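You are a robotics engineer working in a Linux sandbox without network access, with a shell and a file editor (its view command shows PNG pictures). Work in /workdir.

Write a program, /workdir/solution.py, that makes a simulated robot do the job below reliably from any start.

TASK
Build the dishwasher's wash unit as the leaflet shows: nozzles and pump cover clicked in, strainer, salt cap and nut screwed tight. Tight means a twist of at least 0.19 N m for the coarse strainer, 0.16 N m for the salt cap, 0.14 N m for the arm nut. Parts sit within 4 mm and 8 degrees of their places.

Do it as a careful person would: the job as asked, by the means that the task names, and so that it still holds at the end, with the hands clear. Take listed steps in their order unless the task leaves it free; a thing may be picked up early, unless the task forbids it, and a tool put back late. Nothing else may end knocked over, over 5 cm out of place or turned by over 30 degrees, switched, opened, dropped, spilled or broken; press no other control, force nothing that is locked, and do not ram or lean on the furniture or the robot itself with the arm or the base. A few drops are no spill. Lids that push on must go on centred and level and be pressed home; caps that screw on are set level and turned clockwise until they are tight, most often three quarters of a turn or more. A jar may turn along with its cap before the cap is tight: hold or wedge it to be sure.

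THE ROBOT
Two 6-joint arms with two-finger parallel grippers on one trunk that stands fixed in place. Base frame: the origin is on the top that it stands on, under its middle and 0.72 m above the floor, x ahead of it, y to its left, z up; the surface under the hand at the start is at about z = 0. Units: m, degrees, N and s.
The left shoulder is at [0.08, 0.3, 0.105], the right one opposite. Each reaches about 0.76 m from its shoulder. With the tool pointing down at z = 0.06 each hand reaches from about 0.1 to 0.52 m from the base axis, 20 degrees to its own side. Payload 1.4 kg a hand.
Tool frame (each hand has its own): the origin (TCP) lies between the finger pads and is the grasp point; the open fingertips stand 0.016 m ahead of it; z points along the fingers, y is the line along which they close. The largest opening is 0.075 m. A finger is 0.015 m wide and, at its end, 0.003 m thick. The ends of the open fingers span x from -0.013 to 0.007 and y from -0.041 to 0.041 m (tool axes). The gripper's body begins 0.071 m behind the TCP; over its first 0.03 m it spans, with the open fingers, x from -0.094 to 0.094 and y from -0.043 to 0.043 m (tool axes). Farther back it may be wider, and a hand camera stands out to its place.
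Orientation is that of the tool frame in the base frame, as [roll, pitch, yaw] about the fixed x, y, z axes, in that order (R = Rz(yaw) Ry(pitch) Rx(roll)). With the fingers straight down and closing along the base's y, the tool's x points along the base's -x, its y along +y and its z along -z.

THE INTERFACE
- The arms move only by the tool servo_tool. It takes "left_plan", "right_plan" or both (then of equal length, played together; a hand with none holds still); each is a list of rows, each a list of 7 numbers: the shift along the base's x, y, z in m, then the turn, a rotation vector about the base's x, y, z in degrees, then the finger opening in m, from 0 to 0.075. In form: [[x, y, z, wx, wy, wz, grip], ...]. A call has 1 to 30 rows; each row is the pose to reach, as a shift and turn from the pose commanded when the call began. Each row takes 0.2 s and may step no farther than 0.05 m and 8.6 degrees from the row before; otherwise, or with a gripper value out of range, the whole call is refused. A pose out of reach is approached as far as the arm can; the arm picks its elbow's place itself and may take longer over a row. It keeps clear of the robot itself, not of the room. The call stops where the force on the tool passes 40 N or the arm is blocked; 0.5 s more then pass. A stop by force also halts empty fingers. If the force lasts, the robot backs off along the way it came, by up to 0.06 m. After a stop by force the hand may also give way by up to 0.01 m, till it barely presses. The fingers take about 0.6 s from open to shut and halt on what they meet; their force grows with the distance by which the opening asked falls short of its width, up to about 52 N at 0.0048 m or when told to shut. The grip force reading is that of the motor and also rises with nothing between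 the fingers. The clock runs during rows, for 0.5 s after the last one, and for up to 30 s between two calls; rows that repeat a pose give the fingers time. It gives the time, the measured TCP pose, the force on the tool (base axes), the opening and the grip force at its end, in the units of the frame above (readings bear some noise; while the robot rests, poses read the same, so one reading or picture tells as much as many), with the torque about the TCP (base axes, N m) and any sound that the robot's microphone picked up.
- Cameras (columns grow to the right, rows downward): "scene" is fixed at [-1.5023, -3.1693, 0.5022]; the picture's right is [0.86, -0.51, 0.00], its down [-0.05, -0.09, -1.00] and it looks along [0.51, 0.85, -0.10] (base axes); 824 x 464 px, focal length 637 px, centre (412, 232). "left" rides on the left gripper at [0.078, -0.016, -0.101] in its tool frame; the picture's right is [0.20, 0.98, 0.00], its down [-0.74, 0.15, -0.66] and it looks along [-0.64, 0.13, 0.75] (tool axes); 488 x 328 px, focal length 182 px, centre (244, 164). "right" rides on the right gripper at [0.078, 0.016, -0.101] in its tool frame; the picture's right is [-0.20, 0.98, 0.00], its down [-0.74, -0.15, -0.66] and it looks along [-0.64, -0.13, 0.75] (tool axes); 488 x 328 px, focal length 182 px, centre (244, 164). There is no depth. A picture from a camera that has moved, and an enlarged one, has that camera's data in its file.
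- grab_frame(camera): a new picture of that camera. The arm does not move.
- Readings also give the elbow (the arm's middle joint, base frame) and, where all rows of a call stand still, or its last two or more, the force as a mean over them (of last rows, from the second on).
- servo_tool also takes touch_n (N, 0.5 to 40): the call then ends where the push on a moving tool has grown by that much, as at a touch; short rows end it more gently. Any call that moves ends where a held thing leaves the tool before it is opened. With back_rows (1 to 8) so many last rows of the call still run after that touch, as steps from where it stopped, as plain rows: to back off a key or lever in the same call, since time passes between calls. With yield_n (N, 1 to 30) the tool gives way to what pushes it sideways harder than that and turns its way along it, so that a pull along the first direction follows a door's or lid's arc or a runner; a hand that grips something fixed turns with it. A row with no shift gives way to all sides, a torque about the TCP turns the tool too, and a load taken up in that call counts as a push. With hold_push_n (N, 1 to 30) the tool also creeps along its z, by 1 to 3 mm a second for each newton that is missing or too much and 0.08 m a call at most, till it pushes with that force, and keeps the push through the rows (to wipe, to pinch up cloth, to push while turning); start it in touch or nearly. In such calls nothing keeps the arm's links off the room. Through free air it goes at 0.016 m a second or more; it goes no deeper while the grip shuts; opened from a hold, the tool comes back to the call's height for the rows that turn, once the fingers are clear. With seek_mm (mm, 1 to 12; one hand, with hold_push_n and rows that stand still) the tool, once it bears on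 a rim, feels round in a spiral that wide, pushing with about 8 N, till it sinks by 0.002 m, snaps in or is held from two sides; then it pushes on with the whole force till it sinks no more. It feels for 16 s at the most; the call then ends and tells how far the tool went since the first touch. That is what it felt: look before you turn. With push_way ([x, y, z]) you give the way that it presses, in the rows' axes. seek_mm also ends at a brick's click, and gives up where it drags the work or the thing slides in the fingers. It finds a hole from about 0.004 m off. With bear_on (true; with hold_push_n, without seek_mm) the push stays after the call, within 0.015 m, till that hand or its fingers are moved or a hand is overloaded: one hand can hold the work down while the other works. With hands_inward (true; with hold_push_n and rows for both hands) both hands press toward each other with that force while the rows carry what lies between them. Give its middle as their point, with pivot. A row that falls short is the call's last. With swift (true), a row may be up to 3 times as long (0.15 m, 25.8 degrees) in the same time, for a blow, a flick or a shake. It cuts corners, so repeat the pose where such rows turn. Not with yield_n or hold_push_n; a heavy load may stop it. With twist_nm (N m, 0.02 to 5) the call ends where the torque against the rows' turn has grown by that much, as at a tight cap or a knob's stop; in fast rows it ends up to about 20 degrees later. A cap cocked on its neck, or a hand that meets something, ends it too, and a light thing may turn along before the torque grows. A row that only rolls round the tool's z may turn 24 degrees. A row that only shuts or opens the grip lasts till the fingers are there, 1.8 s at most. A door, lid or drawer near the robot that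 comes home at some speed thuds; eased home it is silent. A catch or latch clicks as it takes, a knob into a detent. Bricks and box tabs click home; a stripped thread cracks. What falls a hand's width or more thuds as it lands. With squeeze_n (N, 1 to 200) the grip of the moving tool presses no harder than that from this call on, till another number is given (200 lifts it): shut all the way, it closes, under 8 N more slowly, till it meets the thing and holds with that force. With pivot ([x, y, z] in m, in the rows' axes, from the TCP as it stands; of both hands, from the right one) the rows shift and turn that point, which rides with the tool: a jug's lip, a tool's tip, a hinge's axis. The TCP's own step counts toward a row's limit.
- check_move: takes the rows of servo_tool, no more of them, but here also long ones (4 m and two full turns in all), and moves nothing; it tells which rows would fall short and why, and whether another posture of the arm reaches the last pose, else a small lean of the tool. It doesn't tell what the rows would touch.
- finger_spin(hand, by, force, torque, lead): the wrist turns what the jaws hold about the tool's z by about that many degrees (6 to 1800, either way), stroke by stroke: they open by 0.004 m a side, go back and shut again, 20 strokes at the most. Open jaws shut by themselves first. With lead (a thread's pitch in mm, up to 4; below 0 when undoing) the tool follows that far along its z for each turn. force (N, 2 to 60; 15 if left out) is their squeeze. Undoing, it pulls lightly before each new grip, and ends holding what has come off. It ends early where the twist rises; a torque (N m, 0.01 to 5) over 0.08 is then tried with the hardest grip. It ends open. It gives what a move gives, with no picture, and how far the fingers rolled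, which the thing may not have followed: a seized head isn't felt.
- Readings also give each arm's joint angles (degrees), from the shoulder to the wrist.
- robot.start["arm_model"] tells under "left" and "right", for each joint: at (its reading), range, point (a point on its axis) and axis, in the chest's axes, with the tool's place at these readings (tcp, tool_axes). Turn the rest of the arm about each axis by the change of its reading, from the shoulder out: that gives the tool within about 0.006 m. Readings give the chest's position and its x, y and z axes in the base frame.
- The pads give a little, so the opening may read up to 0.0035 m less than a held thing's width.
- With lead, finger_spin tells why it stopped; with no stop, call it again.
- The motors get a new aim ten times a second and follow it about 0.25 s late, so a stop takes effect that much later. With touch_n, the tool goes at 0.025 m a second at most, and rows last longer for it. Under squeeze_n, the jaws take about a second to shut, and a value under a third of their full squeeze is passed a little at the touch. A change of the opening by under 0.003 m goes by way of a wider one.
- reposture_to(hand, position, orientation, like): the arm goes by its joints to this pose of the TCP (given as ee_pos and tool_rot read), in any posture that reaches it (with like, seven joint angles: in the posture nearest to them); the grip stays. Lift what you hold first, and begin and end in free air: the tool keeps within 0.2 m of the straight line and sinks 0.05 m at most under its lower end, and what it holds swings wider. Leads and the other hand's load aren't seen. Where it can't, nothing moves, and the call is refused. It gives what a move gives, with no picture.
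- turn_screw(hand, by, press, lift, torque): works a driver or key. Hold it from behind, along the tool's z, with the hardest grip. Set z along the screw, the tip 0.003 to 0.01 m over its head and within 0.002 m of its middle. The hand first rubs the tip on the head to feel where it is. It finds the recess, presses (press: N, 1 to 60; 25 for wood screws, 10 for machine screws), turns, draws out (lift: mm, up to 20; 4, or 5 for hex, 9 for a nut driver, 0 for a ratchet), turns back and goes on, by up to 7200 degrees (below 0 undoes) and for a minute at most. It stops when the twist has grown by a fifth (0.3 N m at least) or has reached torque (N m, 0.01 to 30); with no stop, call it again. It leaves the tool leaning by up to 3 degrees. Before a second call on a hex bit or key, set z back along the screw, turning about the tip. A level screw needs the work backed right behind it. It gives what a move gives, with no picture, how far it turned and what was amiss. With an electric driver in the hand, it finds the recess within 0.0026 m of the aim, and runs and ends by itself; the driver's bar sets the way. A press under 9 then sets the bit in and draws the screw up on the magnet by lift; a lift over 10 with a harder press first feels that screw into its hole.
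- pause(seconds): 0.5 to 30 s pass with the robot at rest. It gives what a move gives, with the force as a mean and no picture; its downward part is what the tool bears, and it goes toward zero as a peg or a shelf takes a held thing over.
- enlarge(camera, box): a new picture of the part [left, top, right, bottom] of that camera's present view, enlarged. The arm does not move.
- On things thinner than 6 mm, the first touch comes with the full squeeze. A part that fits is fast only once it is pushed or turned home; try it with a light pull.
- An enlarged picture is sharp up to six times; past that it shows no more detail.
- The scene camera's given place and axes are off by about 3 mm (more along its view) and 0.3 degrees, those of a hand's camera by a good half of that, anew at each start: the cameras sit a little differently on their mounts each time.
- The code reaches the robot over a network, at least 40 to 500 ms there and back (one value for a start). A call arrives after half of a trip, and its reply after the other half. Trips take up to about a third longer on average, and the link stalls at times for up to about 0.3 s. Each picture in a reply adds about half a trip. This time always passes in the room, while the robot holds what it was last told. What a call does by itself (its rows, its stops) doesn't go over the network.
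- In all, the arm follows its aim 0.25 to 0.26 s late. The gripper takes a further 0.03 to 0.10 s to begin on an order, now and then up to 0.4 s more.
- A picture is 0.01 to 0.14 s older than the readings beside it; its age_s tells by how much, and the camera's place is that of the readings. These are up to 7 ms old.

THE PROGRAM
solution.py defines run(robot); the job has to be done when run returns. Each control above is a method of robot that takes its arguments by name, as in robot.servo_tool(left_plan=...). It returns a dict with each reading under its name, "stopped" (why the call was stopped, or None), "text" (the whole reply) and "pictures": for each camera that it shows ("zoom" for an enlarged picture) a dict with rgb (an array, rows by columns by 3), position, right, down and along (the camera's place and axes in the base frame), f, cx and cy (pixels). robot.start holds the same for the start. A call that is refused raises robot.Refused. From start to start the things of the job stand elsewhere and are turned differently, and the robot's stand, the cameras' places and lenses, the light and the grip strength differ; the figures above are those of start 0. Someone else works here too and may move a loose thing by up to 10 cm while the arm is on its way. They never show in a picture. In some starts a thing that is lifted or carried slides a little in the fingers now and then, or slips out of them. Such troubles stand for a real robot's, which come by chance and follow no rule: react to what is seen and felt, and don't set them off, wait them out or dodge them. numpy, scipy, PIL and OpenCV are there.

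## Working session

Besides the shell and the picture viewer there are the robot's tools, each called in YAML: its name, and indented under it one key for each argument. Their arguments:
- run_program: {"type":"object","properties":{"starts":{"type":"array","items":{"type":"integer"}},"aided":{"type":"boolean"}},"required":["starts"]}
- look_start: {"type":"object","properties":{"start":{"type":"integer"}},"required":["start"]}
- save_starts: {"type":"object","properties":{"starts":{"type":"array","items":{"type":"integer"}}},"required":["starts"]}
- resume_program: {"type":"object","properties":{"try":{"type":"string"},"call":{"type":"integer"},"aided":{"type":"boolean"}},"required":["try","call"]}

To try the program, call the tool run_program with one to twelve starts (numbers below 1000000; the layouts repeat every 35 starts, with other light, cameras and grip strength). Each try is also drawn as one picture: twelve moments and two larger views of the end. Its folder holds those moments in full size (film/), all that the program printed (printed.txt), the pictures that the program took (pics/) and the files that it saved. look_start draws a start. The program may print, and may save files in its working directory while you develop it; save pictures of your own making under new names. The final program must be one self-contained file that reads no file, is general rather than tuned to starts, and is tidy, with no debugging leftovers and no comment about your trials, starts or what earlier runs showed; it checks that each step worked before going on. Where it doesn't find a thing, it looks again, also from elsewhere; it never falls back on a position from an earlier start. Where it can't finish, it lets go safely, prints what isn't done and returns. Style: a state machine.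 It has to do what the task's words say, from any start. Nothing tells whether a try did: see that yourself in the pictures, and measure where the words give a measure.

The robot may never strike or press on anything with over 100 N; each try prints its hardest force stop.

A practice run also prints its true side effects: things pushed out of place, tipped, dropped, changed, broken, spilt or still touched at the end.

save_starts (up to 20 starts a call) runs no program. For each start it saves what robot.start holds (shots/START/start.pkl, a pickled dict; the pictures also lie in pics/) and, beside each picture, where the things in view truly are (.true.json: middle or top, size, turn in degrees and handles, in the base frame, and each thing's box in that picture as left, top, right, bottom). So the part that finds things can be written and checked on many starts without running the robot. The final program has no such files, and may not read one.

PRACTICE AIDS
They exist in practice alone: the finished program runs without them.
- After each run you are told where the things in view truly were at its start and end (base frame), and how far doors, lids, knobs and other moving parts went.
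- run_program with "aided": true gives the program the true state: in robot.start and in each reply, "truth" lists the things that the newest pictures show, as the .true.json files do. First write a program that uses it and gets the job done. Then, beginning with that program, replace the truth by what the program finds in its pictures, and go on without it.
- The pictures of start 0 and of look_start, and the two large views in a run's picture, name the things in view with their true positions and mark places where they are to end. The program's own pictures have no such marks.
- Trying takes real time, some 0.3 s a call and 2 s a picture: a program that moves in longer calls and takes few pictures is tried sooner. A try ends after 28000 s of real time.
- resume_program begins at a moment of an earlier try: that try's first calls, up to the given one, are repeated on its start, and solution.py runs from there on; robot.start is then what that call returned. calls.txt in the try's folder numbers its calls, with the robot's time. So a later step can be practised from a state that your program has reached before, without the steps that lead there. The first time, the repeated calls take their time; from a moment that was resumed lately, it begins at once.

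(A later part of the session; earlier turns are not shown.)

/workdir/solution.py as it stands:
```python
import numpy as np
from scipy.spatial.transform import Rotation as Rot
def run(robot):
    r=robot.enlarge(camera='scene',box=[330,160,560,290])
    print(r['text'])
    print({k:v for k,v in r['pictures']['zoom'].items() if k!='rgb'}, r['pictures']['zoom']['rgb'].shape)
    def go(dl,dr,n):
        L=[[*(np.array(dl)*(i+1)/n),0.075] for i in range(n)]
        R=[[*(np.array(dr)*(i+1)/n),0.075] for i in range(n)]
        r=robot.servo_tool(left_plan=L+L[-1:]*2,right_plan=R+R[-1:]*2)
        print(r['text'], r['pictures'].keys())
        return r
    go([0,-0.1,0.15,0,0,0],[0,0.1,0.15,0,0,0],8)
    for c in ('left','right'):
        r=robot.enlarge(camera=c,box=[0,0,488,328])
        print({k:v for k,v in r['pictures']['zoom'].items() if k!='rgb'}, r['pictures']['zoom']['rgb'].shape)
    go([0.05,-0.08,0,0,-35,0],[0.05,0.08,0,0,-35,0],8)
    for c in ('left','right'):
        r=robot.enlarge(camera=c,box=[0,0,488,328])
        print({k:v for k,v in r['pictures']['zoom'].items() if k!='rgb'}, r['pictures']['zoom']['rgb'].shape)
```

run_program:
  starts: [0]
  aided: true

```text
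start 0: the program ran to its end; ended at 6 s after 7 calls; force stops 0; side effects: none; picture: runs/004_start0/film.png
truly, at the start (base frame, m): sump plate middle [0.338, 0.007, 0.062], turned -87.0 degrees; pump impeller middle [0.402, 0.412, 0.019], turned -127.0 degrees; mesh sleeve middle [0.572, 0.288, 0.02], turned 169.0 degrees; arm pillar middle [0.369, 0.237, 0.039], turned 144.0 degrees; bearing ring middle [0.383, -0.307, 0.02], turned -91.0 degrees; wash arm middle [0.501, -0.012, 0.019], turned -85.0 degrees; thrust washer middle [0.382, -0.397, 0.018], turned -91.0 degrees; pump cover middle [0.343, 0.328, 0.025], turned 146.0 degrees; salt cap middle [0.476, 0.361, 0.019], turned 24.0 degrees; arm nut middle [0.524, -0.405, 0.011], turned 95.0 degrees; spray nozzle middle [0.362, -0.25, 0.011], turned 36.0 degrees; spray nozzle middle [0.356, -0.197, 0.011], turned 151.0 degrees; drive nozzle middle [0.42, -0.27, 0.019], turned -5.0 degrees; drive nozzle middle [0.57, -0.325, 0.011], turned 67.0 degrees; sump board middle [0.391, 0.3, 0.012], turned -90.0 degrees; nozzle board middle [0.362, -0.352, 0.01], turned -91.0 degrees
truly, at the end (base frame, m): sump plate middle [0.338, 0.007, 0.062], turned -87.0 degrees; pump impeller middle [0.402, 0.412, 0.019], turned -127.0 degrees; mesh sleeve middle [0.572, 0.288, 0.02], turned 169.0 degrees; arm pillar middle [0.369, 0.237, 0.039], turned 144.0 degrees; wash arm middle [0.501, -0.012, 0.019], turned -85.0 degrees; pump cover middle [0.343, 0.328, 0.025], turned 146.0 degrees; salt cap middle [0.476, 0.361, 0.019], turned 24.0 degrees; arm nut middle [0.524, -0.405, 0.011], turned 95.0 degrees; drive nozzle middle [0.42, -0.27, 0.019], turned -5.0 degrees; drive nozzle middle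 [0.57, -0.325, 0.011], turned 67.0 degrees; sump board middle [0.391, 0.3, 0.012], turned -90.0 degrees; nozzle board middle [0.362, -0.352, 0.01], turned -91.0 degrees; arm rest middle [0.501, -0.012, 0.006], turned -85.0 degrees; wash unit leaflet middle [0.665, -0.023, 0.133], turned -88.0 degrees; dishwasher spares carton middle [0.705, 0.39, 0.045], turned -94.0 degrees; tall hoop middle [0.3, -0.59, 0.064], turned -90.0 degrees

right_ft_torque: [-0.01, 0.01, -0.04]
right_opening: 0.0749
right_finger_force: 0.0
right_joint angles: [2.7, 26.8, 0.0, 66.7, 87.6, 89.8, 2.8]
right_elbow: [0.1968, -0.2911, 0.3404]
right hand out of reach, approached as far as the arm can: row 2 (row 2: joint 4 at its end (1 is at the shoulder); short by 0.015 m and 0.0 degrees)
left joints allow a turn about the tool's z of: [120.0, -120.0]
right joints allow a turn about the tool's z of: [120.0, -120.0]
chest position: [-0.0001, -0.0, 0.105]
chest axes: [[1.0, 0.0, 0.0], [0.0, 1.0, 0.0], [0.0, 0.0, 1.0]] dict_keys([])
{'position': array([0.3209, 0.2603, 0.249 ]), 'right': array([-2.028e-01,  9.793e-01,  4.000e-04]), 'down': array([0.7494, 0.155 , 0.6438]), 'along': array([ 0.6304,  0.1308, -0.7652]), 'f': 182.0, 'cx': 244.0, 'cy': 164.0, 'age_s': 0.025} (328, 488, 3)
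{'position': array([ 0.3221, -0.2652,  0.2479]), 'right': array([ 2.036e-01,  9.791e-01, -1.000e-04]), 'down': array([ 0.7518, -0.1563,  0.6406]), 'along': array([ 0.6271, -0.1305, -0.7679]), 'f': 182.0, 'cx': 244.0, 'cy': 164.0, 'age_s': 0.027} (328, 488, 3)
time_s: 5.4
left_ee_pos: [0.4467, 0.1955, 0.1449]
left_tool_rot: [180.0, 33.5, 179.6]
left_wrist_force: [-0.3, -0.1, 0.5]
left_mean force: [0.81, -0.35, 0.01]
left_ft_torque: [0.01, -0.02, -0.02]
left_opening: 0.0749
left_finger_force: 0.0
left_joint angles: [17.4, 7.8, 0.0, 95.1, 44.8, 99.2, 14.3]
left_elbow: [0.1131, 0.2831, 0.3657]
right_ee_pos: [0.4468, -0.1997, 0.1443]
right_tool_rot: [179.9, 33.2, -179.8]
right_wrist_force: [1.7, 0.4, 0.5]
right_mean force: [1.9, 0.21, 0.96]
right_ft_torque: [0.05, 0.04, -0.03]
right_opening: 0.0749
right_finger_force: 0.1
right_joint angles: [16.7, 7.8, 0.0, 95.2, 44.9, 98.8, 13.9]
right_elbow: [0.1146, -0.284, 0.367]
left joints allow a turn about the tool's z of: [140.0, -100.0]
right joints allow a turn about the tool's z of: [100.0, -140.0]
chest position: [-0.0001, -0.0, 0.105]
chest axes: [[1.0, 0.0, 0.0], [0.0, 1.0, 0.0], [0.0, 0.0, 1.0]] dict_keys([])
{'position': array([0.3262, 0.1807, 0.1854]), 'right': array([-0.1621,  0.9805, -0.1114]), 'down': array([0.2547, 0.1507, 0.9552]), 'along': array([ 0.9533,  0.1265, -0.2742]), 'f': 182.0, 'cx': 244.0, 'cy': 164.0, 'age_s': 0.019} (328, 488, 3)
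{'position': array([ 0.3268, -0.1843,  0.1851]), 'right': array([0.166 , 0.9795, 0.1145]), 'down': array([ 0.2603, -0.1554,  0.9529]), 'along': array([ 0.9512, -0.1284, -0.2806]), 'f': 182.0, 'cx': 244.0, 'cy': 164.0, 'age_s': 0.024} (328, 488, 3)
```

```bash
cd /workdir; ls -R runs/004_start0; cat runs/004_start0/printed.txt | head -60; cat runs/004_start0/calls.txt
```

```text
runs/004_start0:
calls.txt
film
film.png
pics
printed.txt
solution.py

runs/004_start0/film:
00_0s.png
01_0s.png
02_0s.png
03_6s.png
04_6s.png
05_6s.png
06_6s.png
07_6s.png
08_6s.png
09_6s.png
10_6s.png
11_6s.png

runs/004_start0/pics:
000_left.json
000_left.png
000_right.json
000_right.png
000_scene.json
000_scene.png
001_zoom.json
001_zoom.png
003_zoom.json
003_zoom.png
004_zoom.json
004_zoom.png
007_zoom.json
007_zoom.png
008_zoom.json
008_zoom.png
3.57 times; it has an f, cx and cy of its own
{'position': array([-1.5023, -3.1693,  0.5022]), 'right': array([ 0.8584, -0.5129,  0.    ]), 'down': array([-0.0509, -0.0851, -0.9951]), 'along': array([ 0.5104,  0.8542, -0.0992]), 'f': 2275.1, 'cx': 294.2, 'cy': 257.0, 'age_s': 0.032} (464, 824, 3)
time_s: 1.7
left_ee_pos: [0.3965, 0.2749, 0.1472]
left_tool_rot: [-179.8, -1.1, -180.0]
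left_wrist_force: [-4.2, 1.1, -1.5]
left_ft_torque: [0.01, -0.04, -0.03]
left_opening: 0.0749
left_finger_force: 0.0
left_joint angles: [3.6, 26.4, 0.0, 67.0, 87.6, 89.7, 3.6]
left_elbow: [0.1971, 0.2937, 0.3428]
left hand out of reach, approached as far as the arm can: row 2 (row 2: joint 4 at its end (1 is at the shoulder); short by 0.005 m and 0.0 degrees)
right_ee_pos: [0.3981, -0.2811, 0.1461]
right_tool_rot: [179.8, -1.2, -180.0]
right_wrist_force: [-0.5, -0.7, -0.6]
right_ft_torque: [-0.01, 0.01, -0.04]
right_opening: 0.0749
right_finger_force: 0.0
right_joint angles: [2.7, 26.8, 0.0, 66.7, 87.6, 89.8, 2.8]
right_elbow: [0.1968, -0.2911, 0.3404]
right hand out of reach, approached as far as the arm can: row 2 (row 2: joint 4 at its end (1 is at the shoulder); short by 0.015 m and 0.0 degrees)
left joints allow a turn about the tool's z of: [120.0, -120.0]
right joints allow a turn about the tool's z of: [120.0, -120.0]
chest position: [-0.0001, -0.0, 0.105]
chest axes: [[1.0, 0.0, 0.0], [0.0, 1.0, 0.0], [0.0, 0.0, 1.0]] dict_keys([])
{'position': array([0.3209, 0.2603, 0.249 ]), 'right': array([-2.028e-01,  9.793e-01,  4.000e-04]), 'down': array([0.7494, 0.155 , 0.6438]), 'along': array([ 0.6304,  0.1308, -0.7652]), 'f': 182.0, 'cx': 244.0, 'cy': 164.0, 'age_s': 0.025} (328, 488, 3)
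{'position': array([ 0.3221, -0.2652,  0.2479]), 'right': array([ 2.036e-01,  9.791e-01, -1.000e-04]), 'down': array([ 0.7518, -0.1563,  0.6406]), 'along': array([ 0.6271, -0.1305, -0.7679]), 'f': 182.0, 'cx': 244.0, 'cy': 164.0, 'age_s': 0.027} (328, 488, 3)
time_s: 5.4
left_ee_pos: [0.4467, 0.1955, 0.1449]
left_tool_rot: [180.0, 33.5, 179.6]
left_wrist_force: [-0.3, -0.1, 0.5]
left_mean force: [0.81, -0.35, 0.01]
left_ft_torque: [0.01, -0.02, -0.02]
left_opening: 0.0749
left_finger_force: 0.0
left_joint angles: [17.4, 7.8, 0.0, 95.1, 44.8, 99.2, 14.3]
left_elbow: [0.1131, 0.2831, 0.3657]
right_ee_pos: [0.4468, -0.1997, 0.1443]
right_tool_rot: [179.9, 33.2, -179.8]
right_wrist_force: [1.7, 0.4, 0.5]
right_mean force: [1.9, 0.21, 0.96]
right_ft_torque: [0.05, 0.04, -0.03]
right_opening: 0.0749
right_finger_force: 0.1
right_joint angles: [16.7, 7.8, 0.0, 95.2, 44.9, 98.8, 13.9]
right_elbow: [0.1146, -0.284, 0.367]
left joints allow a turn about the tool's z of: [140.0, -100.0]
right joints allow a turn about the tool's z of: [100.0, -140.0]
chest position: [-0.0001, -0.0, 0.105]
chest axes: [[1.0, 0.0, 0.0], [0.0, 1.0, 0.0], [0.0, 0.0, 1.0]] dict_keys([])
{'position': array([0.3262, 0.1807, 0.1854]), 'right': array([-0.1621,  0.9805, -0.1114]), 'down': array([0.2547, 0.1507, 0.9552]), 'along': array([ 0.9533,  0.1265, -0.2742]), 'f': 182.0, 'cx': 244.0, 'cy': 164.0, 'age_s': 0.019} (328, 488, 3)
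{'position': array([ 0.3268, -0.1843,  0.1851]), 'right': array([0.166 , 0.9795, 0.1145]), 'down': array([ 0.2603, -0.1554,  0.9529]), 'along': array([ 0.9512, -0.1284, -0.2806]), 'f': 182.0, 'cx': 244.0, 'cy': 164.0, 'age_s': 0.024} (328, 488, 3)
1 0.2 s enlarge
2 1.7 s servo_tool
3 2.1 s enlarge
4 2.5 s enlarge
5 5.4 s servo_tool
6 5.7 s enlarge
7 6.1 s enlarge
```

View /workdir/runs/004_start0/film.png

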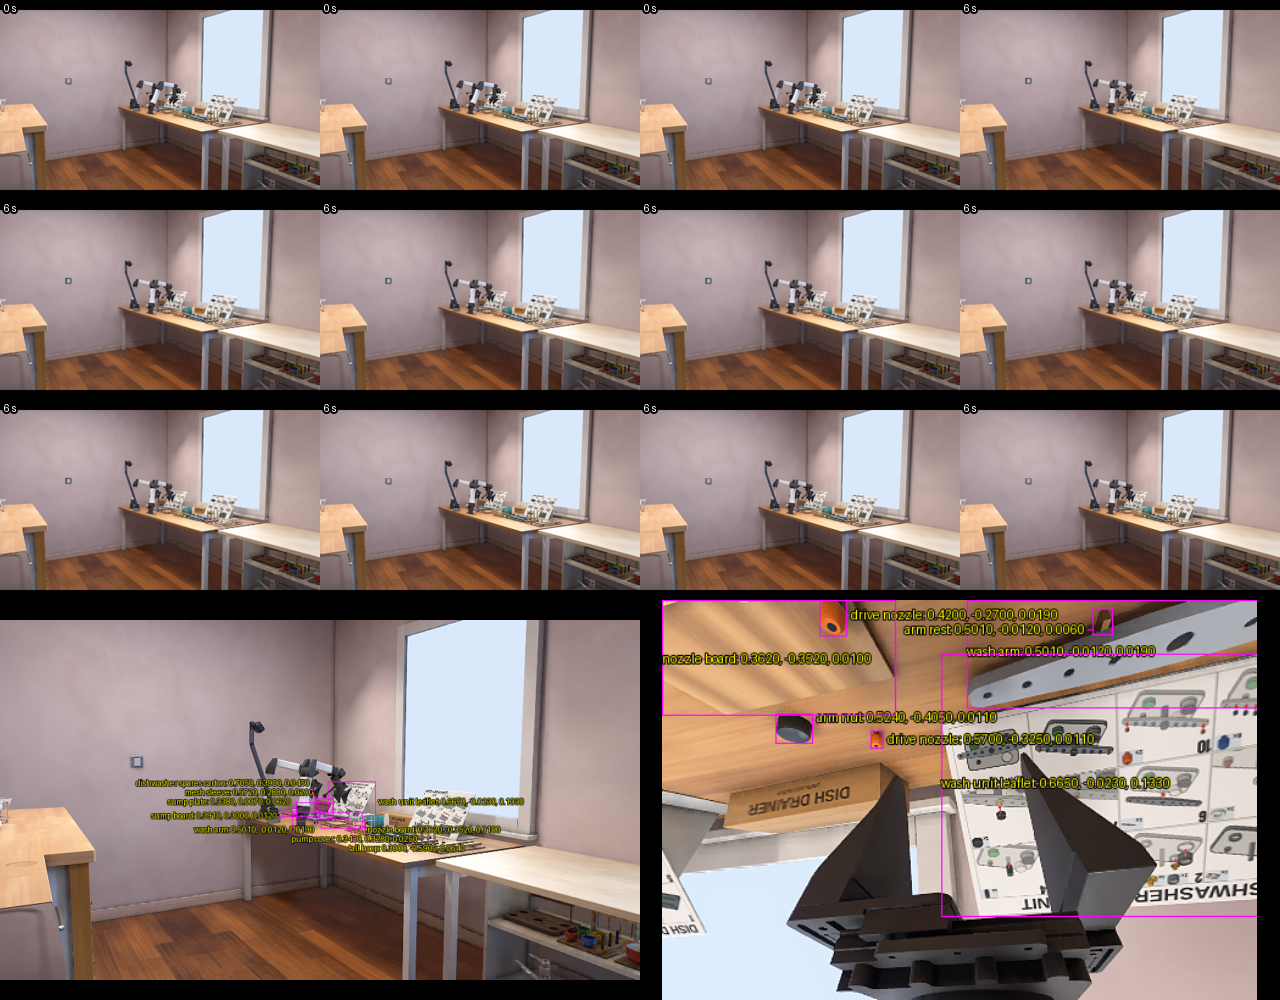

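```bash
cd /workdir; cat > dev/kin.py <<'E'
import numpy as np, pickle
from scipy.spatial.transform import Rotation as Rot
class Kin:
    def __init__(s,model,chest):
        k=[0,1,3,4,5,6]
        s.at=np.radians(np.array(model['at'])[k]); s.rng=np.radians(np.array(model['range'])[k])
        s.pt=np.array(model['point'])[k]+chest; ax=np.array(model['axis'])[k]; s.ax=ax/np.linalg.norm(ax,axis=1)[:,None]
        s.tcp=np.array(model['tcp'])+chest; s.R=Rot.from_matrix(np.array(model['tool_axes']).T).as_matrix()
    def fk(s,q,jac=False):
        R=np.eye(3);t=np.zeros(3);A=[];P=[]
        for i in range(6):
            A.append(R@s.ax[i]);P.append(R@s.pt[i]+t)
            Ri=Rot.from_rotvec(s.ax[i]*(q[i]-s.at[i])).as_matrix()
            t=R@(s.pt[i]-Ri@s.pt[i])+t;R=R@Ri
        p=R@s.tcp+t;Rt=R@s.R
        if not jac: return p,Rt
        A=np.array(A);P=np.array(P)
        return p,Rt,np.vstack([np.cross(A,p-P).T,A.T]),P
    def ik(s,p,R,q0=None,lim=True):
        q=s.at.copy() if q0 is None else q0.copy()
        for it in range(60):
            pp,RR,J,_=s.fk(q,True)
            e=np.r_[p-pp,Rot.from_matrix(R@RR.T).as_rotvec()]
            if np.abs(e).max()<1e-5: break
            d=np.linalg.solve(J.T@J+1e-5*np.eye(6),J.T@e)
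            q=q+d*min(1,0.5/np.abs(d).max())
            if lim:q=np.clip(q,s.rng[:,0],s.rng[:,1])
        return q,np.linalg.norm(e[:3])+0.1*np.linalg.norm(e[3:])
if __name__=='__main__':
    st=pickle.load(open('shots/0/start.pkl','rb'))
    K=Kin(st['arm_model']['left'],np.array(st['chest position']))
    for j,p in [([17.4, 7.8, 95.1, 44.8, 99.2, 14.3],[0.4467, 0.1955, 0.1449]),([3.6, 26.4, 67.0, 87.6, 89.7, 3.6],[0.3965, 0.2749, 0.1472])]:
        pp,R=K.fk(np.radians(j));print(pp,p,Rot.from_matrix(R).as_euler('xyz',degrees=True))
    D=np.diag([-1.,1,-1])
    for yaw in (0,90,-90):
      for tilt in (0,15,30,45):
        out=[]
        for r in np.arange(0.05,0.7,0.05):
            ok=[]
            for z in np.arange(0.0,0.4,0.01):
                R=Rot.from_euler('y',-tilt,degrees=True).as_matrix()@Rot.from_euler('z',yaw,degrees=True).as_matrix()@D
                q,e=K.ik(np.array([0.06+r,0.3,z]),R)
                if e<1e-3: ok.append(z)
            out.append('%.2f:%s'%(r,'%.2f-%.2f'%(min(ok),max(ok)) if ok else '-'))
        print(yaw,tilt,' '.join(out))
E
time python3 dev/kin.py
```

```text
[0.44645776 0.1954871  0.14476904] [0.4467, 0.1955, 0.1449] [-179.93054692   33.4450146   179.59161881]
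[0.3963914  0.27521004 0.147345  ] [0.3965, 0.2749, 0.1472] [-179.76522709   -1.02046337 -179.998004  ]
0 0 0.05:0.00-0.11 0.10:0.00-0.15 0.15:0.00-0.17 0.20:0.00-0.17 0.25:0.00-0.17 0.30:0.00-0.16 0.35:0.00-0.14 0.40:0.00-0.11 0.45:0.00-0.05 0.50:- 0.55:- 0.60:- 0.65:-
0 15 0.05:0.00-0.12 0.10:0.00-0.18 0.15:0.00-0.21 0.20:0.00-0.23 0.25:0.00-0.23 0.30:0.00-0.23 0.35:0.00-0.22 0.40:0.00-0.20 0.45:0.00-0.16 0.50:0.00-0.09 0.55:- 0.60:- 0.65:-
0 30 0.05:0.02-0.15 0.10:0.00-0.22 0.15:0.00-0.26 0.20:0.00-0.29 0.25:0.00-0.30 0.30:0.00-0.30 0.35:0.00-0.30 0.40:0.00-0.28 0.45:0.00-0.25 0.50:0.00-0.20 0.55:0.00-0.13 0.60:0.00-0.01 0.65:-
0 45 0.05:0.11-0.21 0.10:0.06-0.29 0.15:0.00-0.33 0.20:0.00-0.36 0.25:0.00-0.37 0.30:0.00-0.37 0.35:0.00-0.37 0.40:0.00-0.35 0.45:0.00-0.33 0.50:0.00-0.29 0.55:0.00-0.24 0.60:0.00-0.17 0.65:0.00-0.06
90 0 0.05:0.00-0.08 0.10:0.00-0.12 0.15:0.00-0.15 0.20:0.00-0.17 0.25:0.00-0.18 0.30:0.00-0.17 0.35:0.00-0.16 0.40:0.00-0.14 0.45:0.00-0.10 0.50:0.00-0.03 0.55:- 0.60:- 0.65:-
90 15 0.05:0.00-0.07 0.10:0.00-0.15 0.15:0.00-0.20 0.20:0.00-0.22 0.25:0.00-0.24 0.30:0.00-0.25 0.35:0.00-0.24 0.40:0.00-0.23 0.45:0.00-0.20 0.50:0.00-0.16 0.55:0.00-0.08 0.60:- 0.65:-
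90 30 0.05:0.00-0.04 0.10:0.00-0.13 0.15:0.00-0.24 0.20:0.00-0.29 0.25:0.00-0.31 0.30:0.00-0.32 0.35:0.00-0.32 0.40:0.00-0.31 0.45:0.00-0.29 0.50:0.00-0.26 0.55:0.00-0.20 0.60:0.00-0.12 0.65:-
90 45 0.05:0.00-0.04 0.10:0.00-0.05 0.15:0.01-0.27 0.20:0.02-0.36 0.25:0.00-0.39 0.30:0.00-0.39 0.35:0.00-0.39 0.40:0.00-0.39 0.45:0.00-0.37 0.50:0.00-0.34 0.55:0.00-0.30 0.60:0.00-0.24 0.65:0.00-0.16
-90 0 0.05:0.00-0.08 0.10:0.00-0.12 0.15:0.00-0.15 0.20:0.00-0.17 0.25:0.00-0.18 0.30:0.00-0.17 0.35:0.00-0.16 0.40:0.00-0.14 0.45:0.00-0.10 0.50:0.00-0.03 0.55:- 0.60:- 0.65:-
-90 15 0.05:0.00-0.07 0.10:0.00-0.15 0.15:0.00-0.20 0.20:0.00-0.22 0.25:0.00-0.24 0.30:0.00-0.25 0.35:0.00-0.24 0.40:0.00-0.23 0.45:0.00-0.20 0.50:0.00-0.16 0.55:0.00-0.08 0.60:- 0.65:-
-90 30 0.05:0.00-0.04 0.10:0.00-0.13 0.15:0.00-0.24 0.20:0.00-0.29 0.25:0.00-0.31 0.30:0.00-0.32 0.35:0.00-0.32 0.40:0.00-0.31 0.45:0.00-0.29 0.50:0.00-0.26 0.55:0.00-0.20 0.60:0.00-0.12 0.65:-
-90 45 0.05:0.00-0.05 0.10:0.00-0.05 0.15:0.01-0.27 0.20:0.02-0.36 0.25:0.00-0.39 0.30:0.00-0.39 0.35:0.00-0.39 0.40:0.00-0.39 0.45:0.00-0.37 0.50:0.00-0.34 0.55:0.00-0.30 0.60:0.00-0.24 0.65:0.00-0.16
real	1m54.773s
user	1m54.774s
sys	0m0.098s
```

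```bash
cd /workdir; cat > dev/geo.py <<'E'
import numpy as np, pickle,sys
sys.path.insert(0,'dev')
from kin import Kin
np.set_printoptions(precision=4,suppress=True)
for s in (0,1,5,17):
  st=pickle.load(open(f'shots/{s}/start.pkl','rb'))
  for h in ('left','right'):
    K=Kin(st['arm_model'][h],np.array(st['chest position']))
    p,R,J,P=K.fk(np.radians([0,0,90,0,90,0]),True)
    print(s,h,p,R.ravel());
    if s==0: print(P);print(J[3:].T)
    c=st['pictures'][h]
    from scipy.spatial.transform import Rotation as Rot
    Rt=Rot.from_euler('xyz',st[h+'_tool_rot'],degrees=True).as_matrix()
    print('   cam',Rt.T@(c['position']-st[h+'_ee_pos']),Rt.T@c['right'],Rt.T@c['down'],Rt.T@c['along'],c['f'])
E
python3 dev/geo.py; python3 -c "
import pickle
for s in range(40):
    st=pickle.load(open(f'shots/{s}/start.pkl','rb'))
    print([ (st['pictures'][c]['f'],st['pictures'][c]['cx'],st['pictures'][c]['rgb'].shape[1]) for c in st['pictures']],st['chest position'])
" | sort | uniq -c
```

```text
0 left [0.5652 0.3    0.385 ] [-0.0001 -0.      1.     -0.      1.      0.     -1.     -0.     -0.0001]
[[0.0599 0.3    0.0641]
 [0.0799 0.2999 0.105 ]
 [0.0799 0.2999 0.3691]
 [0.3249 0.2999 0.429 ]
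 [0.3989 0.3    0.4685]
 [0.4341 0.3    0.429 ]]
[[ 0.      0.     -1.    ]
 [ 0.      1.      0.    ]
 [ 0.      1.      0.    ]
 [ 0.      1.      0.    ]
 [ 0.0001 -0.      1.    ]
 [-1.     -0.0001  0.0001]]
   cam [ 0.0778 -0.0154 -0.1002] [ 0.2022  0.9794 -0.0008] [-0.7387  0.1519 -0.6566] [-0.6429  0.1334  0.7542] 182.0
0 right [ 0.5652 -0.3     0.385 ] [-0.0001  0.      1.      0.      1.     -0.     -1.      0.     -0.0001]
[[ 0.0599 -0.3     0.0641]
 [ 0.0799 -0.3     0.105 ]
 [ 0.0799 -0.2999  0.3691]
 [ 0.3249 -0.3     0.429 ]
 [ 0.3989 -0.3     0.4685]
 [ 0.4343 -0.3     0.429 ]]
[[ 0.      0.      1.    ]
 [ 0.      1.      0.    ]
 [ 0.      1.     -0.    ]
 [ 0.      1.     -0.    ]
 [-0.0001 -0.     -1.    ]
 [ 1.     -0.     -0.0001]]
   cam [ 0.0782  0.0161 -0.1001] [-0.2027  0.9793 -0.0004] [-0.7379 -0.153  -0.6573] [-0.6437 -0.1328  0.7536] 182.0
1 left [0.5653 0.2998 0.3851] [-0.0001  0.0001  1.      0.      1.     -0.0001 -1.      0.     -0.0001]
   cam [ 0.0769 -0.0163 -0.0997] [ 0.203   0.9792 -0.002 ] [-0.739   0.1519 -0.6563] [-0.6424  0.1347  0.7545] 182.0
1 right [ 0.5654 -0.3001  0.3852] [ 0.0001 -0.0001  1.     -0.0001  1.      0.0001 -1.     -0.0001  0.0001]
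   cam [ 0.0775  0.0163 -0.0999] [-0.2027  0.9792 -0.0015] [-0.739  -0.154  -0.6559] [-0.6425 -0.1318  0.7548] 182.0
5 left [0.5653 0.2997 0.385 ] [ 0.0001  0.0001  1.     -0.0001  1.     -0.0001 -1.     -0.0001  0.0001]
   cam [ 0.0778 -0.0154 -0.0999] [ 0.2032  0.9792 -0.0006] [-0.7396  0.1532 -0.6554] [-0.6416  0.1336  0.7554] 182.0
5 right [ 0.5653 -0.3003  0.3851] [ 0.0002  0.0001  1.      0.0001  1.     -0.0001 -1.      0.0001  0.0002]
   cam [ 0.0778  0.0162 -0.0998] [-0.2019  0.9793 -0.0001] [-0.7393 -0.1525 -0.656 ] [-0.6425 -0.1324  0.7547] 182.0
17 left [0.5654 0.3001 0.385 ] [-0.0002  0.      1.     -0.      1.     -0.     -1.     -0.     -0.0002]
   cam [ 0.078  -0.0164 -0.1   ] [ 0.2025  0.9793 -0.0022] [-0.7389  0.1512 -0.6566] [-0.6427  0.1346  0.7542] 182.0
17 right [ 0.5655 -0.2999  0.3852] [-0.      0.0001  1.      0.      1.     -0.0001 -1.      0.     -0.    ]
   cam [ 0.0777  0.0161 -0.1001] [-0.2041  0.9789 -0.0021] [-0.739  -0.1555 -0.6554] [-0.6419 -0.1323  0.7552] 182.0
      1 [(286.0, 412.0, 824), (182.0, 244.0, 488), (182.0, 244.0, 488)] [0.0, -0.0, 0.105]
      1 [(637.4, 412.0, 824), (182.0, 244.0, 488), (182.0, 244.0, 488)] [-0.0, -0.0001, 0.1049]
      1 [(637.4, 412.0, 824), (182.0, 244.0, 488), (182.0, 244.0, 488)] [-0.0, -0.0001, 0.1052]
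      2 [(637.4, 412.0, 824), (182.0, 244.0, 488), (182.0, 244.0, 488)] [-0.0, -0.0001, 0.105]
      1 [(637.4, 412.0, 824), (182.0, 244.0, 488), (182.0, 244.0, 488)] [-0.0, 0.0, 0.1051]
      1 [(637.4, 412.0, 824), (182.0, 244.0, 488), (182.0, 244.0, 488)] [-0.0, 0.0001, 0.1048]
      1 [(637.4, 412.0, 824), (182.0, 244.0, 488), (182.0, 244.0, 488)] [-0.0, 0.0001, 0.1051]
      1 [(637.4, 412.0, 824), (182.0, 244.0, 488), (182.0, 244.0, 488)] [-0.0, 0.0001, 0.105]
      1 [(637.4, 412.0, 824), (182.0, 244.0, 488), (182.0, 244.0, 488)] [-0.0, 0.0003, 0.1048]
      2 [(637.4, 412.0, 824), (182.0, 244.0, 488), (182.0, 244.0, 488)] [-0.0001, -0.0, 0.1049]
      1 [(637.4, 412.0, 824), (182.0, 244.0, 488), (182.0, 244.0, 488)] [-0.0001, -0.0, 0.105]
      2 [(637.4, 412.0, 824), (182.0, 244.0, 488), (182.0, 244.0, 488)] [-0.0001, -0.0001, 0.1049]
      1 [(637.4, 412.0, 824), (182.0, 244.0, 488), (182.0, 244.0, 488)] [-0.0001, -0.0001, 0.1051]
      1 [(637.4, 412.0, 824), (182.0, 244.0, 488), (182.0, 244.0, 488)] [-0.0001, -0.0002, 0.1049]
      1 [(637.4, 412.0, 824), (182.0, 244.0, 488), (182.0, 244.0, 488)] [-0.0001, -0.0002, 0.1051]
      2 [(637.4, 412.0, 824), (182.0, 244.0, 488), (182.0, 244.0, 488)] [-0.0001, 0.0, 0.1048]
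      1 [(637.4, 412.0, 824), (182.0, 244.0, 488), (182.0, 244.0, 488)] [-0.0001, 0.0, 0.1051]
      1 [(637.4, 412.0, 824), (182.0, 244.0, 488), (182.0, 244.0, 488)] [-0.0001, 0.0, 0.105]
      1 [(637.4, 412.0, 824), (182.0, 244.0, 488), (182.0, 244.0, 488)] [-0.0001, 0.0002, 0.105]
      1 [(637.4, 412.0, 824), (182.0, 244.0, 488), (182.0, 244.0, 488)] [0.0, -0.0, 0.1051]
      1 [(637.4, 412.0, 824), (182.0, 244.0, 488), (182.0, 244.0, 488)] [0.0, -0.0, 0.105]
      1 [(637.4, 412.0, 824), (182.0, 244.0, 488), (182.0, 244.0, 488)] [0.0, -0.0001, 0.105]
      1 [(637.4, 412.0, 824), (182.0, 244.0, 488), (182.0, 244.0, 488)] [0.0, 0.0, 0.1049]
      1 [(637.4, 412.0, 824), (182.0, 244.0, 488), (182.0, 244.0, 488)] [0.0, 0.0001, 0.1051]
      1 [(637.4, 412.0, 824), (182.0, 244.0, 488), (182.0, 244.0, 488)] [0.0001, -0.0, 0.105]
      1 [(637.4, 412.0, 824), (182.0, 244.0, 488), (182.0, 244.0, 488)] [0.0001, -0.0001, 0.1048]
      2 [(637.4, 412.0, 824), (182.0, 244.0, 488), (182.0, 244.0, 488)] [0.0001, -0.0001, 0.1052]
      1 [(637.4, 412.0, 824), (182.0, 244.0, 488), (182.0, 244.0, 488)] [0.0001, -0.0002, 0.1049]
      1 [(637.4, 412.0, 824), (182.0, 244.0, 488), (182.0, 244.0, 488)] [0.0001, 0.0, 0.105]
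      1 [(637.4, 412.0, 824), (182.0, 244.0, 488), (182.0, 244.0, 488)] [0.0001, 0.0001, 0.1049]
      1 [(637.4, 412.0, 824), (182.0, 244.0, 488), (182.0, 244.0, 488)] [0.0001, 0.0001, 0.1051]
      1 [(637.4, 412.0, 824), (182.0, 244.0, 488), (182.0, 244.0, 488)] [0.0001, 0.0001, 0.105]
      1 [(637.4, 412.0, 824), (182.0, 244.0, 488), (182.0, 244.0, 488)] [0.0001, 0.0002, 0.105]
      1 [(637.4, 412.0, 824), (182.0, 244.0, 488), (182.0, 244.0, 488)] [0.0002, -0.0, 0.105]
      1 [(637.4, 412.0, 824), (182.0, 244.0, 488), (182.0, 244.0, 488)] [0.0002, 0.0, 0.105]
```

```bash
cd /workdir; cat > dev/lib0.py <<'E'
import numpy as np, pickle, cv2
from scipy.spatial.transform import Rotation as Rot
np.set_printoptions(precision=4,suppress=True,linewidth=200)
DOWN=np.diag([-1.,1,-1])
def rv(v): return Rot.from_rotvec(np.radians(np.asarray(v,float))).as_matrix()
def unrv(R): return np.degrees(Rot.from_matrix(R).as_rotvec())
BASE={'left':np.array([0.06,0.3,0.105]),'right':np.array([0.06,-0.3,0.105])}
def ik(hand,p,R):
    W=p-R@np.array([0.044,0,0.1664])-BASE[hand]
    az=np.arctan2(W[1],W[0]); Rz=rv([0,0,np.degrees(az)]); L=Rz.T@R
    z=L[:,2]; pitch=np.arctan2(-z[2],z[0]); side=np.arcsin(np.clip(z[1],-1,1))
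    r=np.hypot(W[0],W[1])-0.02-0.074*np.cos(pitch); h=W[2]+0.074*np.sin(pitch)
    a,b=0.264,np.hypot(0.245,0.06); d=np.hypot(r,h)
    c=(a*a+b*b-d*d)/(2*a*b)
    if abs(c)>1: return None
    q2=np.pi/2-np.arctan2(h,r)-np.arccos((a*a+d*d-b*b)/(2*a*d))
    q4=np.pi-np.arccos(c)+np.arctan2(0.06,0.245)
    q5=pitch-q2-q4+np.pi/2
    M=(rv([0,np.degrees(pitch),0])@rv([0,0,np.degrees(side)])).T@L
    roll=np.arctan2(M[1,0],-M[2,0])
    return np.degrees([az,q2,q4,q5,side,roll])
LO=np.array([-140,-88,2,-88,-88,-118]);HI=np.array([140,118,175,88,88,118])
def margin(hand,p,R):
    q=ik(hand,p,R)
    return -99 if q is None else min((q-LO).min(),(HI-q).min())
def orient(hand,p,tilt,yaw=0,az=None):
    if az is None: az=np.degrees(np.arctan2(p[1]-BASE[hand][1],p[0]-BASE[hand][0]))
    return rv([0,0,az])@rv([0,-tilt,0])@rv([0,0,yaw])@DOWN
class Dev:
    def __init__(s,robot):
        s.robot=robot;s.r=robot.start;s.grip={h:min(0.075,s.r[h+'_opening']) for h in BASE};s.log=[];s.n=0
        s.truth=s.r.get('truth')
    def pose(s,h):
        return np.array(s.r[h+'_ee_pos']),Rot.from_euler('xyz',s.r[h+'_tool_rot'],degrees=True).as_matrix()
    def note(s,r,kind):
        s.n+=1
        if 'left_ee_pos' in r: s.r=r
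        if r.get('truth'): s.truth=r['truth']
        s.log.append((kind,{k:v for k,v in r.items()}))
        return r
    def show(s,h,tag=''):
        r=s.r
        extra=[l for l in r['text'].split('\n') if not l.startswith(('left_','right_','chest','time_s','left joints allow','right joints allow'))]
        print(s.n,tag,'t=%.1f'%r['time_s'],r[h+'_ee_pos'],r[h+'_tool_rot'],'F',r.get(h+'_mean force',r[h+'_wrist_force']),'T',r[h+'_ft_torque'],'o',r[h+'_opening'],r[h+'_finger_force'],r['stopped'],extra)
    def servo(s,h,rows,**kw):
        return s.note(s.robot.servo_tool(**{h+'_plan':[[float(x) for x in r] for r in rows]},**kw),'servo')
    def rel(s,h,d=(0,0,0),w=(0,0,0),grip=None,step=0.03,hold=1,n=None,**kw):
        if grip is not None: s.grip[h]=grip
        d=np.array(d,float);w=np.array(w,float)
        n=n or int(max(1,np.ceil(np.linalg.norm(d)/step),np.ceil(np.linalg.norm(w)/7)))
        rows=[[*(d*(i+1)/n),*(w*(i+1)/n),s.grip[h]] for i in range(n)]
        return s.servo(h,(rows+rows[-1:]*hold)[:30],**kw)
    def go(s,h,p,R,**kw):
        p0,R0=s.pose(h)
        return s.rel(h,np.array(p)-p0,unrv(R@R0.T),**kw)
    def pic(s,h,box=None):
        if box is None: return s.note(s.robot.grab_frame(camera=h),'pic')['pictures'][h]
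        return s.note(s.robot.enlarge(camera=h,box=[int(b) for b in box]),'zoom')['pictures']['zoom']
    def save(s): pickle.dump(s.log,open('log.pkl','wb'))
    def thing(s,name):
        t=s.truth; t=t['things'] if isinstance(t,dict) else t
        return [x for x in t if x['name']==name]
def proj(c,P):
    d=np.asarray(P)-c['position']; z=d@c['along']
    return np.stack([c['cx']+c['f']*(d@c['right'])/z,c['cy']+c['f']*(d@c['down'])/z],-1)
E
cat > dev/t.py <<'E'
exec(open('dev/lib0.py').read())
print(ik('left',np.array([0.4467, 0.1955, 0.1449]),Rot.from_euler('xyz',[180.0, 33.5, 179.6],degrees=True).as_matrix()),[17.4, 7.8, 0.0, 95.1, 44.8, 99.2, 14.3])
print(ik('right',np.array([0.4468, -0.1997, 0.1443]),Rot.from_euler('xyz',[179.9, 33.2, -179.8],degrees=True).as_matrix()),[16.7, 7.8, 0.0, 95.2, 44.9, 98.8, 13.9])
for p,t in (([0.42,0.2,0.25],60),([0.5,0.05,0.25],70),([0.5,-0.05,0.25],70)):
    print(ik('left',np.array(p),orient('left',p,t,az=0)))
E
python3 dev/t.py
cat > dev/e1.py <<'E'
def run(robot):
    d=Dev(robot)
    print(robot.start.get('truth'))
    h='left'
    p=[0.42,0.25,0.22]
    d.go(h,p,orient(h,p,50,az=0));d.show(h)
    p=[0.47,0.0,0.30]
    d.go(h,p,orient(h,p,70,az=0));d.show(h)
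    c=d.pic(h)
    for y in (0,80,160):
        for x in (60,180,300):
            d.pic(h,[x,y,x+135,y+91])
    d.save()
E
cat dev/lib0.py dev/e1.py > solution.py
```

```text
[-17.4336   7.7786  95.0956  44.7982   9.3044 -14.3313] [17.4, 7.8, 0.0, 95.1, 44.8, 99.2, 14.3]
[16.7101  7.7493 95.1691 44.953  -8.8551 13.9257] [16.7, 7.8, 0.0, 95.2, 44.9, 98.8, 13.9]
[-22.7998 -15.7343 107.7199  30.0727  19.6087 -11.8696]
[-39.9295  11.1198  89.0166  15.2545  37.0949 -15.975 ]
[-49.5231  29.0173  63.6372  26.6246  45.6263 -21.84  ]
```

run_program:
  starts: [0]
  aided: true

```text
start 0: the program ran to its end; ended at 10 s after 12 calls; force stops 0; side effects: none; picture: runs/005_start0/film.png
truly, at the start (base frame, m): sump plate middle [0.338, 0.007, 0.062], turned -87.0 degrees; pump impeller middle [0.402, 0.412, 0.019], turned -127.0 degrees; mesh sleeve middle [0.572, 0.288, 0.02], turned 169.0 degrees; arm pillar middle [0.369, 0.237, 0.039], turned 144.0 degrees; bearing ring middle [0.383, -0.307, 0.02], turned -91.0 degrees; wash arm middle [0.501, -0.012, 0.019], turned -85.0 degrees; thrust washer middle [0.382, -0.397, 0.018], turned -91.0 degrees; pump cover middle [0.343, 0.328, 0.025], turned 146.0 degrees; salt cap middle [0.476, 0.361, 0.019], turned 24.0 degrees; arm nut middle [0.524, -0.405, 0.011], turned 95.0 degrees; spray nozzle middle [0.362, -0.25, 0.011], turned 36.0 degrees; spray nozzle middle [0.356, -0.197, 0.011], turned 151.0 degrees; drive nozzle middle [0.42, -0.27, 0.019], turned -5.0 degrees; drive nozzle middle [0.57, -0.325, 0.011], turned 67.0 degrees; sump board middle [0.391, 0.3, 0.012], turned -90.0 degrees; nozzle board middle [0.362, -0.352, 0.01], turned -91.0 degrees
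truly, at the end (base frame, m): sump plate middle [0.338, 0.007, 0.062], turned -87.0 degrees; mesh sleeve middle [0.572, 0.288, 0.02], turned 169.0 degrees; bearing ring middle [0.383, -0.307, 0.02], turned -91.0 degrees; wash arm middle [0.501, -0.012, 0.019], turned -85.0 degrees; thrust washer middle [0.382, -0.397, 0.018], turned -91.0 degrees; pump cover middle [0.343, 0.328, 0.025], turned 146.0 degrees; arm nut middle [0.524, -0.405, 0.011], turned 95.0 degrees; spray nozzle middle [0.362, -0.25, 0.011], turned 36.0 degrees; spray nozzle middle [0.356, -0.197, 0.011], turned 151.0 degrees; drive nozzle middle [0.42, -0.27, 0.019], turned -5.0 degrees; drive nozzle middle [0.57, -0.325, 0.011], turned 67.0 degrees; nozzle board middle [0.362, -0.352, 0.01], turned -91.0 degrees; wash unit leaflet middle [0.665, -0.023, 0.133], turned -88.0 degrees; arm rest middle [0.501, -0.012, 0.006], turned -85.0 degrees; tall hoop middle [0.3, -0.59, 0.064], turned -90.0 degrees; cutlery holder middle [0.43, -0.635, 0.051], turned 0.0 degrees
name': 'sump plate', 'centre': [0.338, 0.007, 0.062], 'size': [0.27, 0.176, 0.123], 'yaw': -87.0, 'tilt': 0, 'foot_top_z': [0.0, 0.123]}, {'name': 'pump impeller', 'centre': [0.402, 0.412, 0.019], 'size': [0.034, 0.033, 0.027], 'yaw': -127.0, 'tilt': 25, 'foot_top_z': [-0.003, 0.041]}, {'name': 'mesh sleeve', 'centre': [0.572, 0.288, 0.02], 'size': [0.055, 0.055, 0.04], 'yaw': 169.0, 'tilt': 0, 'foot_top_z': [0.0, 0.04]}, {'name': 'arm pillar', 'centre': [0.369, 0.237, 0.039], 'size': [0.027, 0.027, 0.062], 'yaw': 144.0, 'tilt': 0, 'foot_top_z': [0.008, 0.07]}, {'name': 'bearing ring', 'centre': [0.383, -0.307, 0.02], 'size': [0.033, 0.033, 0.008], 'yaw': -91.0, 'tilt': 0, 'foot_top_z': [0.016, 0.024]}, {'name': 'wash arm', 'centre':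 [0.501, -0.012, 0.019], 'size': [0.36, 0.048, 0.014], 'yaw': -85.0, 'tilt': 0, 'foot_top_z': [0.012, 0.026]}, {'name': 'thrust washer', 'centre': [0.382, -0.397, 0.018], 'size': [0.031, 0.031, 0.004], 'yaw': -91.0, 'tilt': 0, 'foot_top_z': [0.016, 0.02]}, {'name': 'pump cover', 'centre': [0.343, 0.328, 0.025], 'size': [0.054, 0.054, 0.034], 'yaw': 146.0, 'tilt': 0, 'foot_top_z': [0.008, 0.042]}, {'name': 'salt cap', 'centre': [0.476, 0.361, 0.019], 'size': [0.052, 0.052, 0.021], 'yaw': 24.0, 'tilt': 0, 'foot_top_z': [0.008, 0.029]}, {'name': 'arm nut', 'centre': [0.524, -0.405, 0.011], 'size': [0.034, 0.034, 0.021], 'yaw': 95.0, 'tilt': 0, 'foot_top_z': [0.0, 0.021]}, {'name': 'spray nozzle', 'centre': [0.362, -0.25, 0.011], 'size': [0.015, 0.015, 0.022], 'yaw': 36.0, 'tilt': 0, 'foot_top_z': [0.0, 0.022]}, {'name': 'spray nozzle', 'centre': [0.356, -0.197, 0.011], 'size': [0.015, 0.015, 0.022], 'yaw': 151.0, 'tilt': 0, 'foot_top_z': [0.0, 0.022]}, {'name': 'drive nozzle', 'centre': [0.42, -0.27, 0.019], 'size': [0.015, 0.015, 0.022], 'yaw': -5.0, 'tilt': 0, 'foot_top_z': [0.008, 0.03]}, {'name': 'drive nozzle', 'centre': [0.57, -0.325, 0.011], 'size': [0.015, 0.015, 0.022], 'yaw': 67.0, 'tilt': 0, 'foot_top_z': [0.0, 0.022]}, {'name': 'sump board', 'centre': [0.391, 0.3, 0.012], 'size': [0.21, 0.25, 0.024], 'yaw': -90.0, 'tilt': 0, 'foot_top_z': [0.0, 0.024]}, {'name': 'nozzle board', 'centre': [0.362, -0.352, 0.01], 'size': [0.19, 0.25, 0.02], 'yaw': -91.0, 'tilt': 0, 'foot_top_z': [0.0, 0.02]}]
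1  t=2.5 [0.4194, 0.2503, 0.2206] [-179.7, 49.8, -179.8] F [-1.3, 1.0, -0.5] T [0.01, -0.03, -0.03] o 0.0749 0.0 None []
2  t=5.3 [0.4702, 0.0009, 0.3] [179.3, 70.1, 179.2] F [-1.2, 1.5, -0.9] T [0.0, 0.05, 0.0] o 0.0749 0.0 None []
```

```bash
cd /workdir; ls runs/005_start0 runs/005_start0/pics; python3 -c "
import pickle,cv2,numpy as np
L=pickle.load(open('runs/005_start0/log.pkl','rb'))
ims=[r['pictures'] for k,r in L if k in('pic','zoom')]
a=ims[0]['left']['rgb'];cv2.imwrite('pics/a.png',cv2.resize(a[::-1,::-1,::-1],None,fx=2,fy=2))
z=[i['zoom']['rgb'] for i in ims[1:]]
print(z[0].shape)
m=np.vstack([np.hstack(z[i*3:i*3+3]) for i in range(3)])
cv2.imwrite('pics/b.png',m[::-1,::-1,::-1])
"
```

```text
runs/005_start0:
calls.txt
film
film.png
log.pkl
pics
printed.txt
solution.py

runs/005_start0/pics:
000_left.json
000_left.png
000_right.json
000_right.png
000_scene.json
000_scene.png
004_left.json
004_left.png
005_zoom.json
005_zoom.png
006_zoom.json
006_zoom.png
007_zoom.json
007_zoom.png
008_zoom.json
008_zoom.png
009_zoom.json
009_zoom.png
010_zoom.json
010_zoom.png
011_zoom.json
011_zoom.png
012_zoom.json
012_zoom.png
013_zoom.json
013_zoom.png
(328, 488, 3)
```

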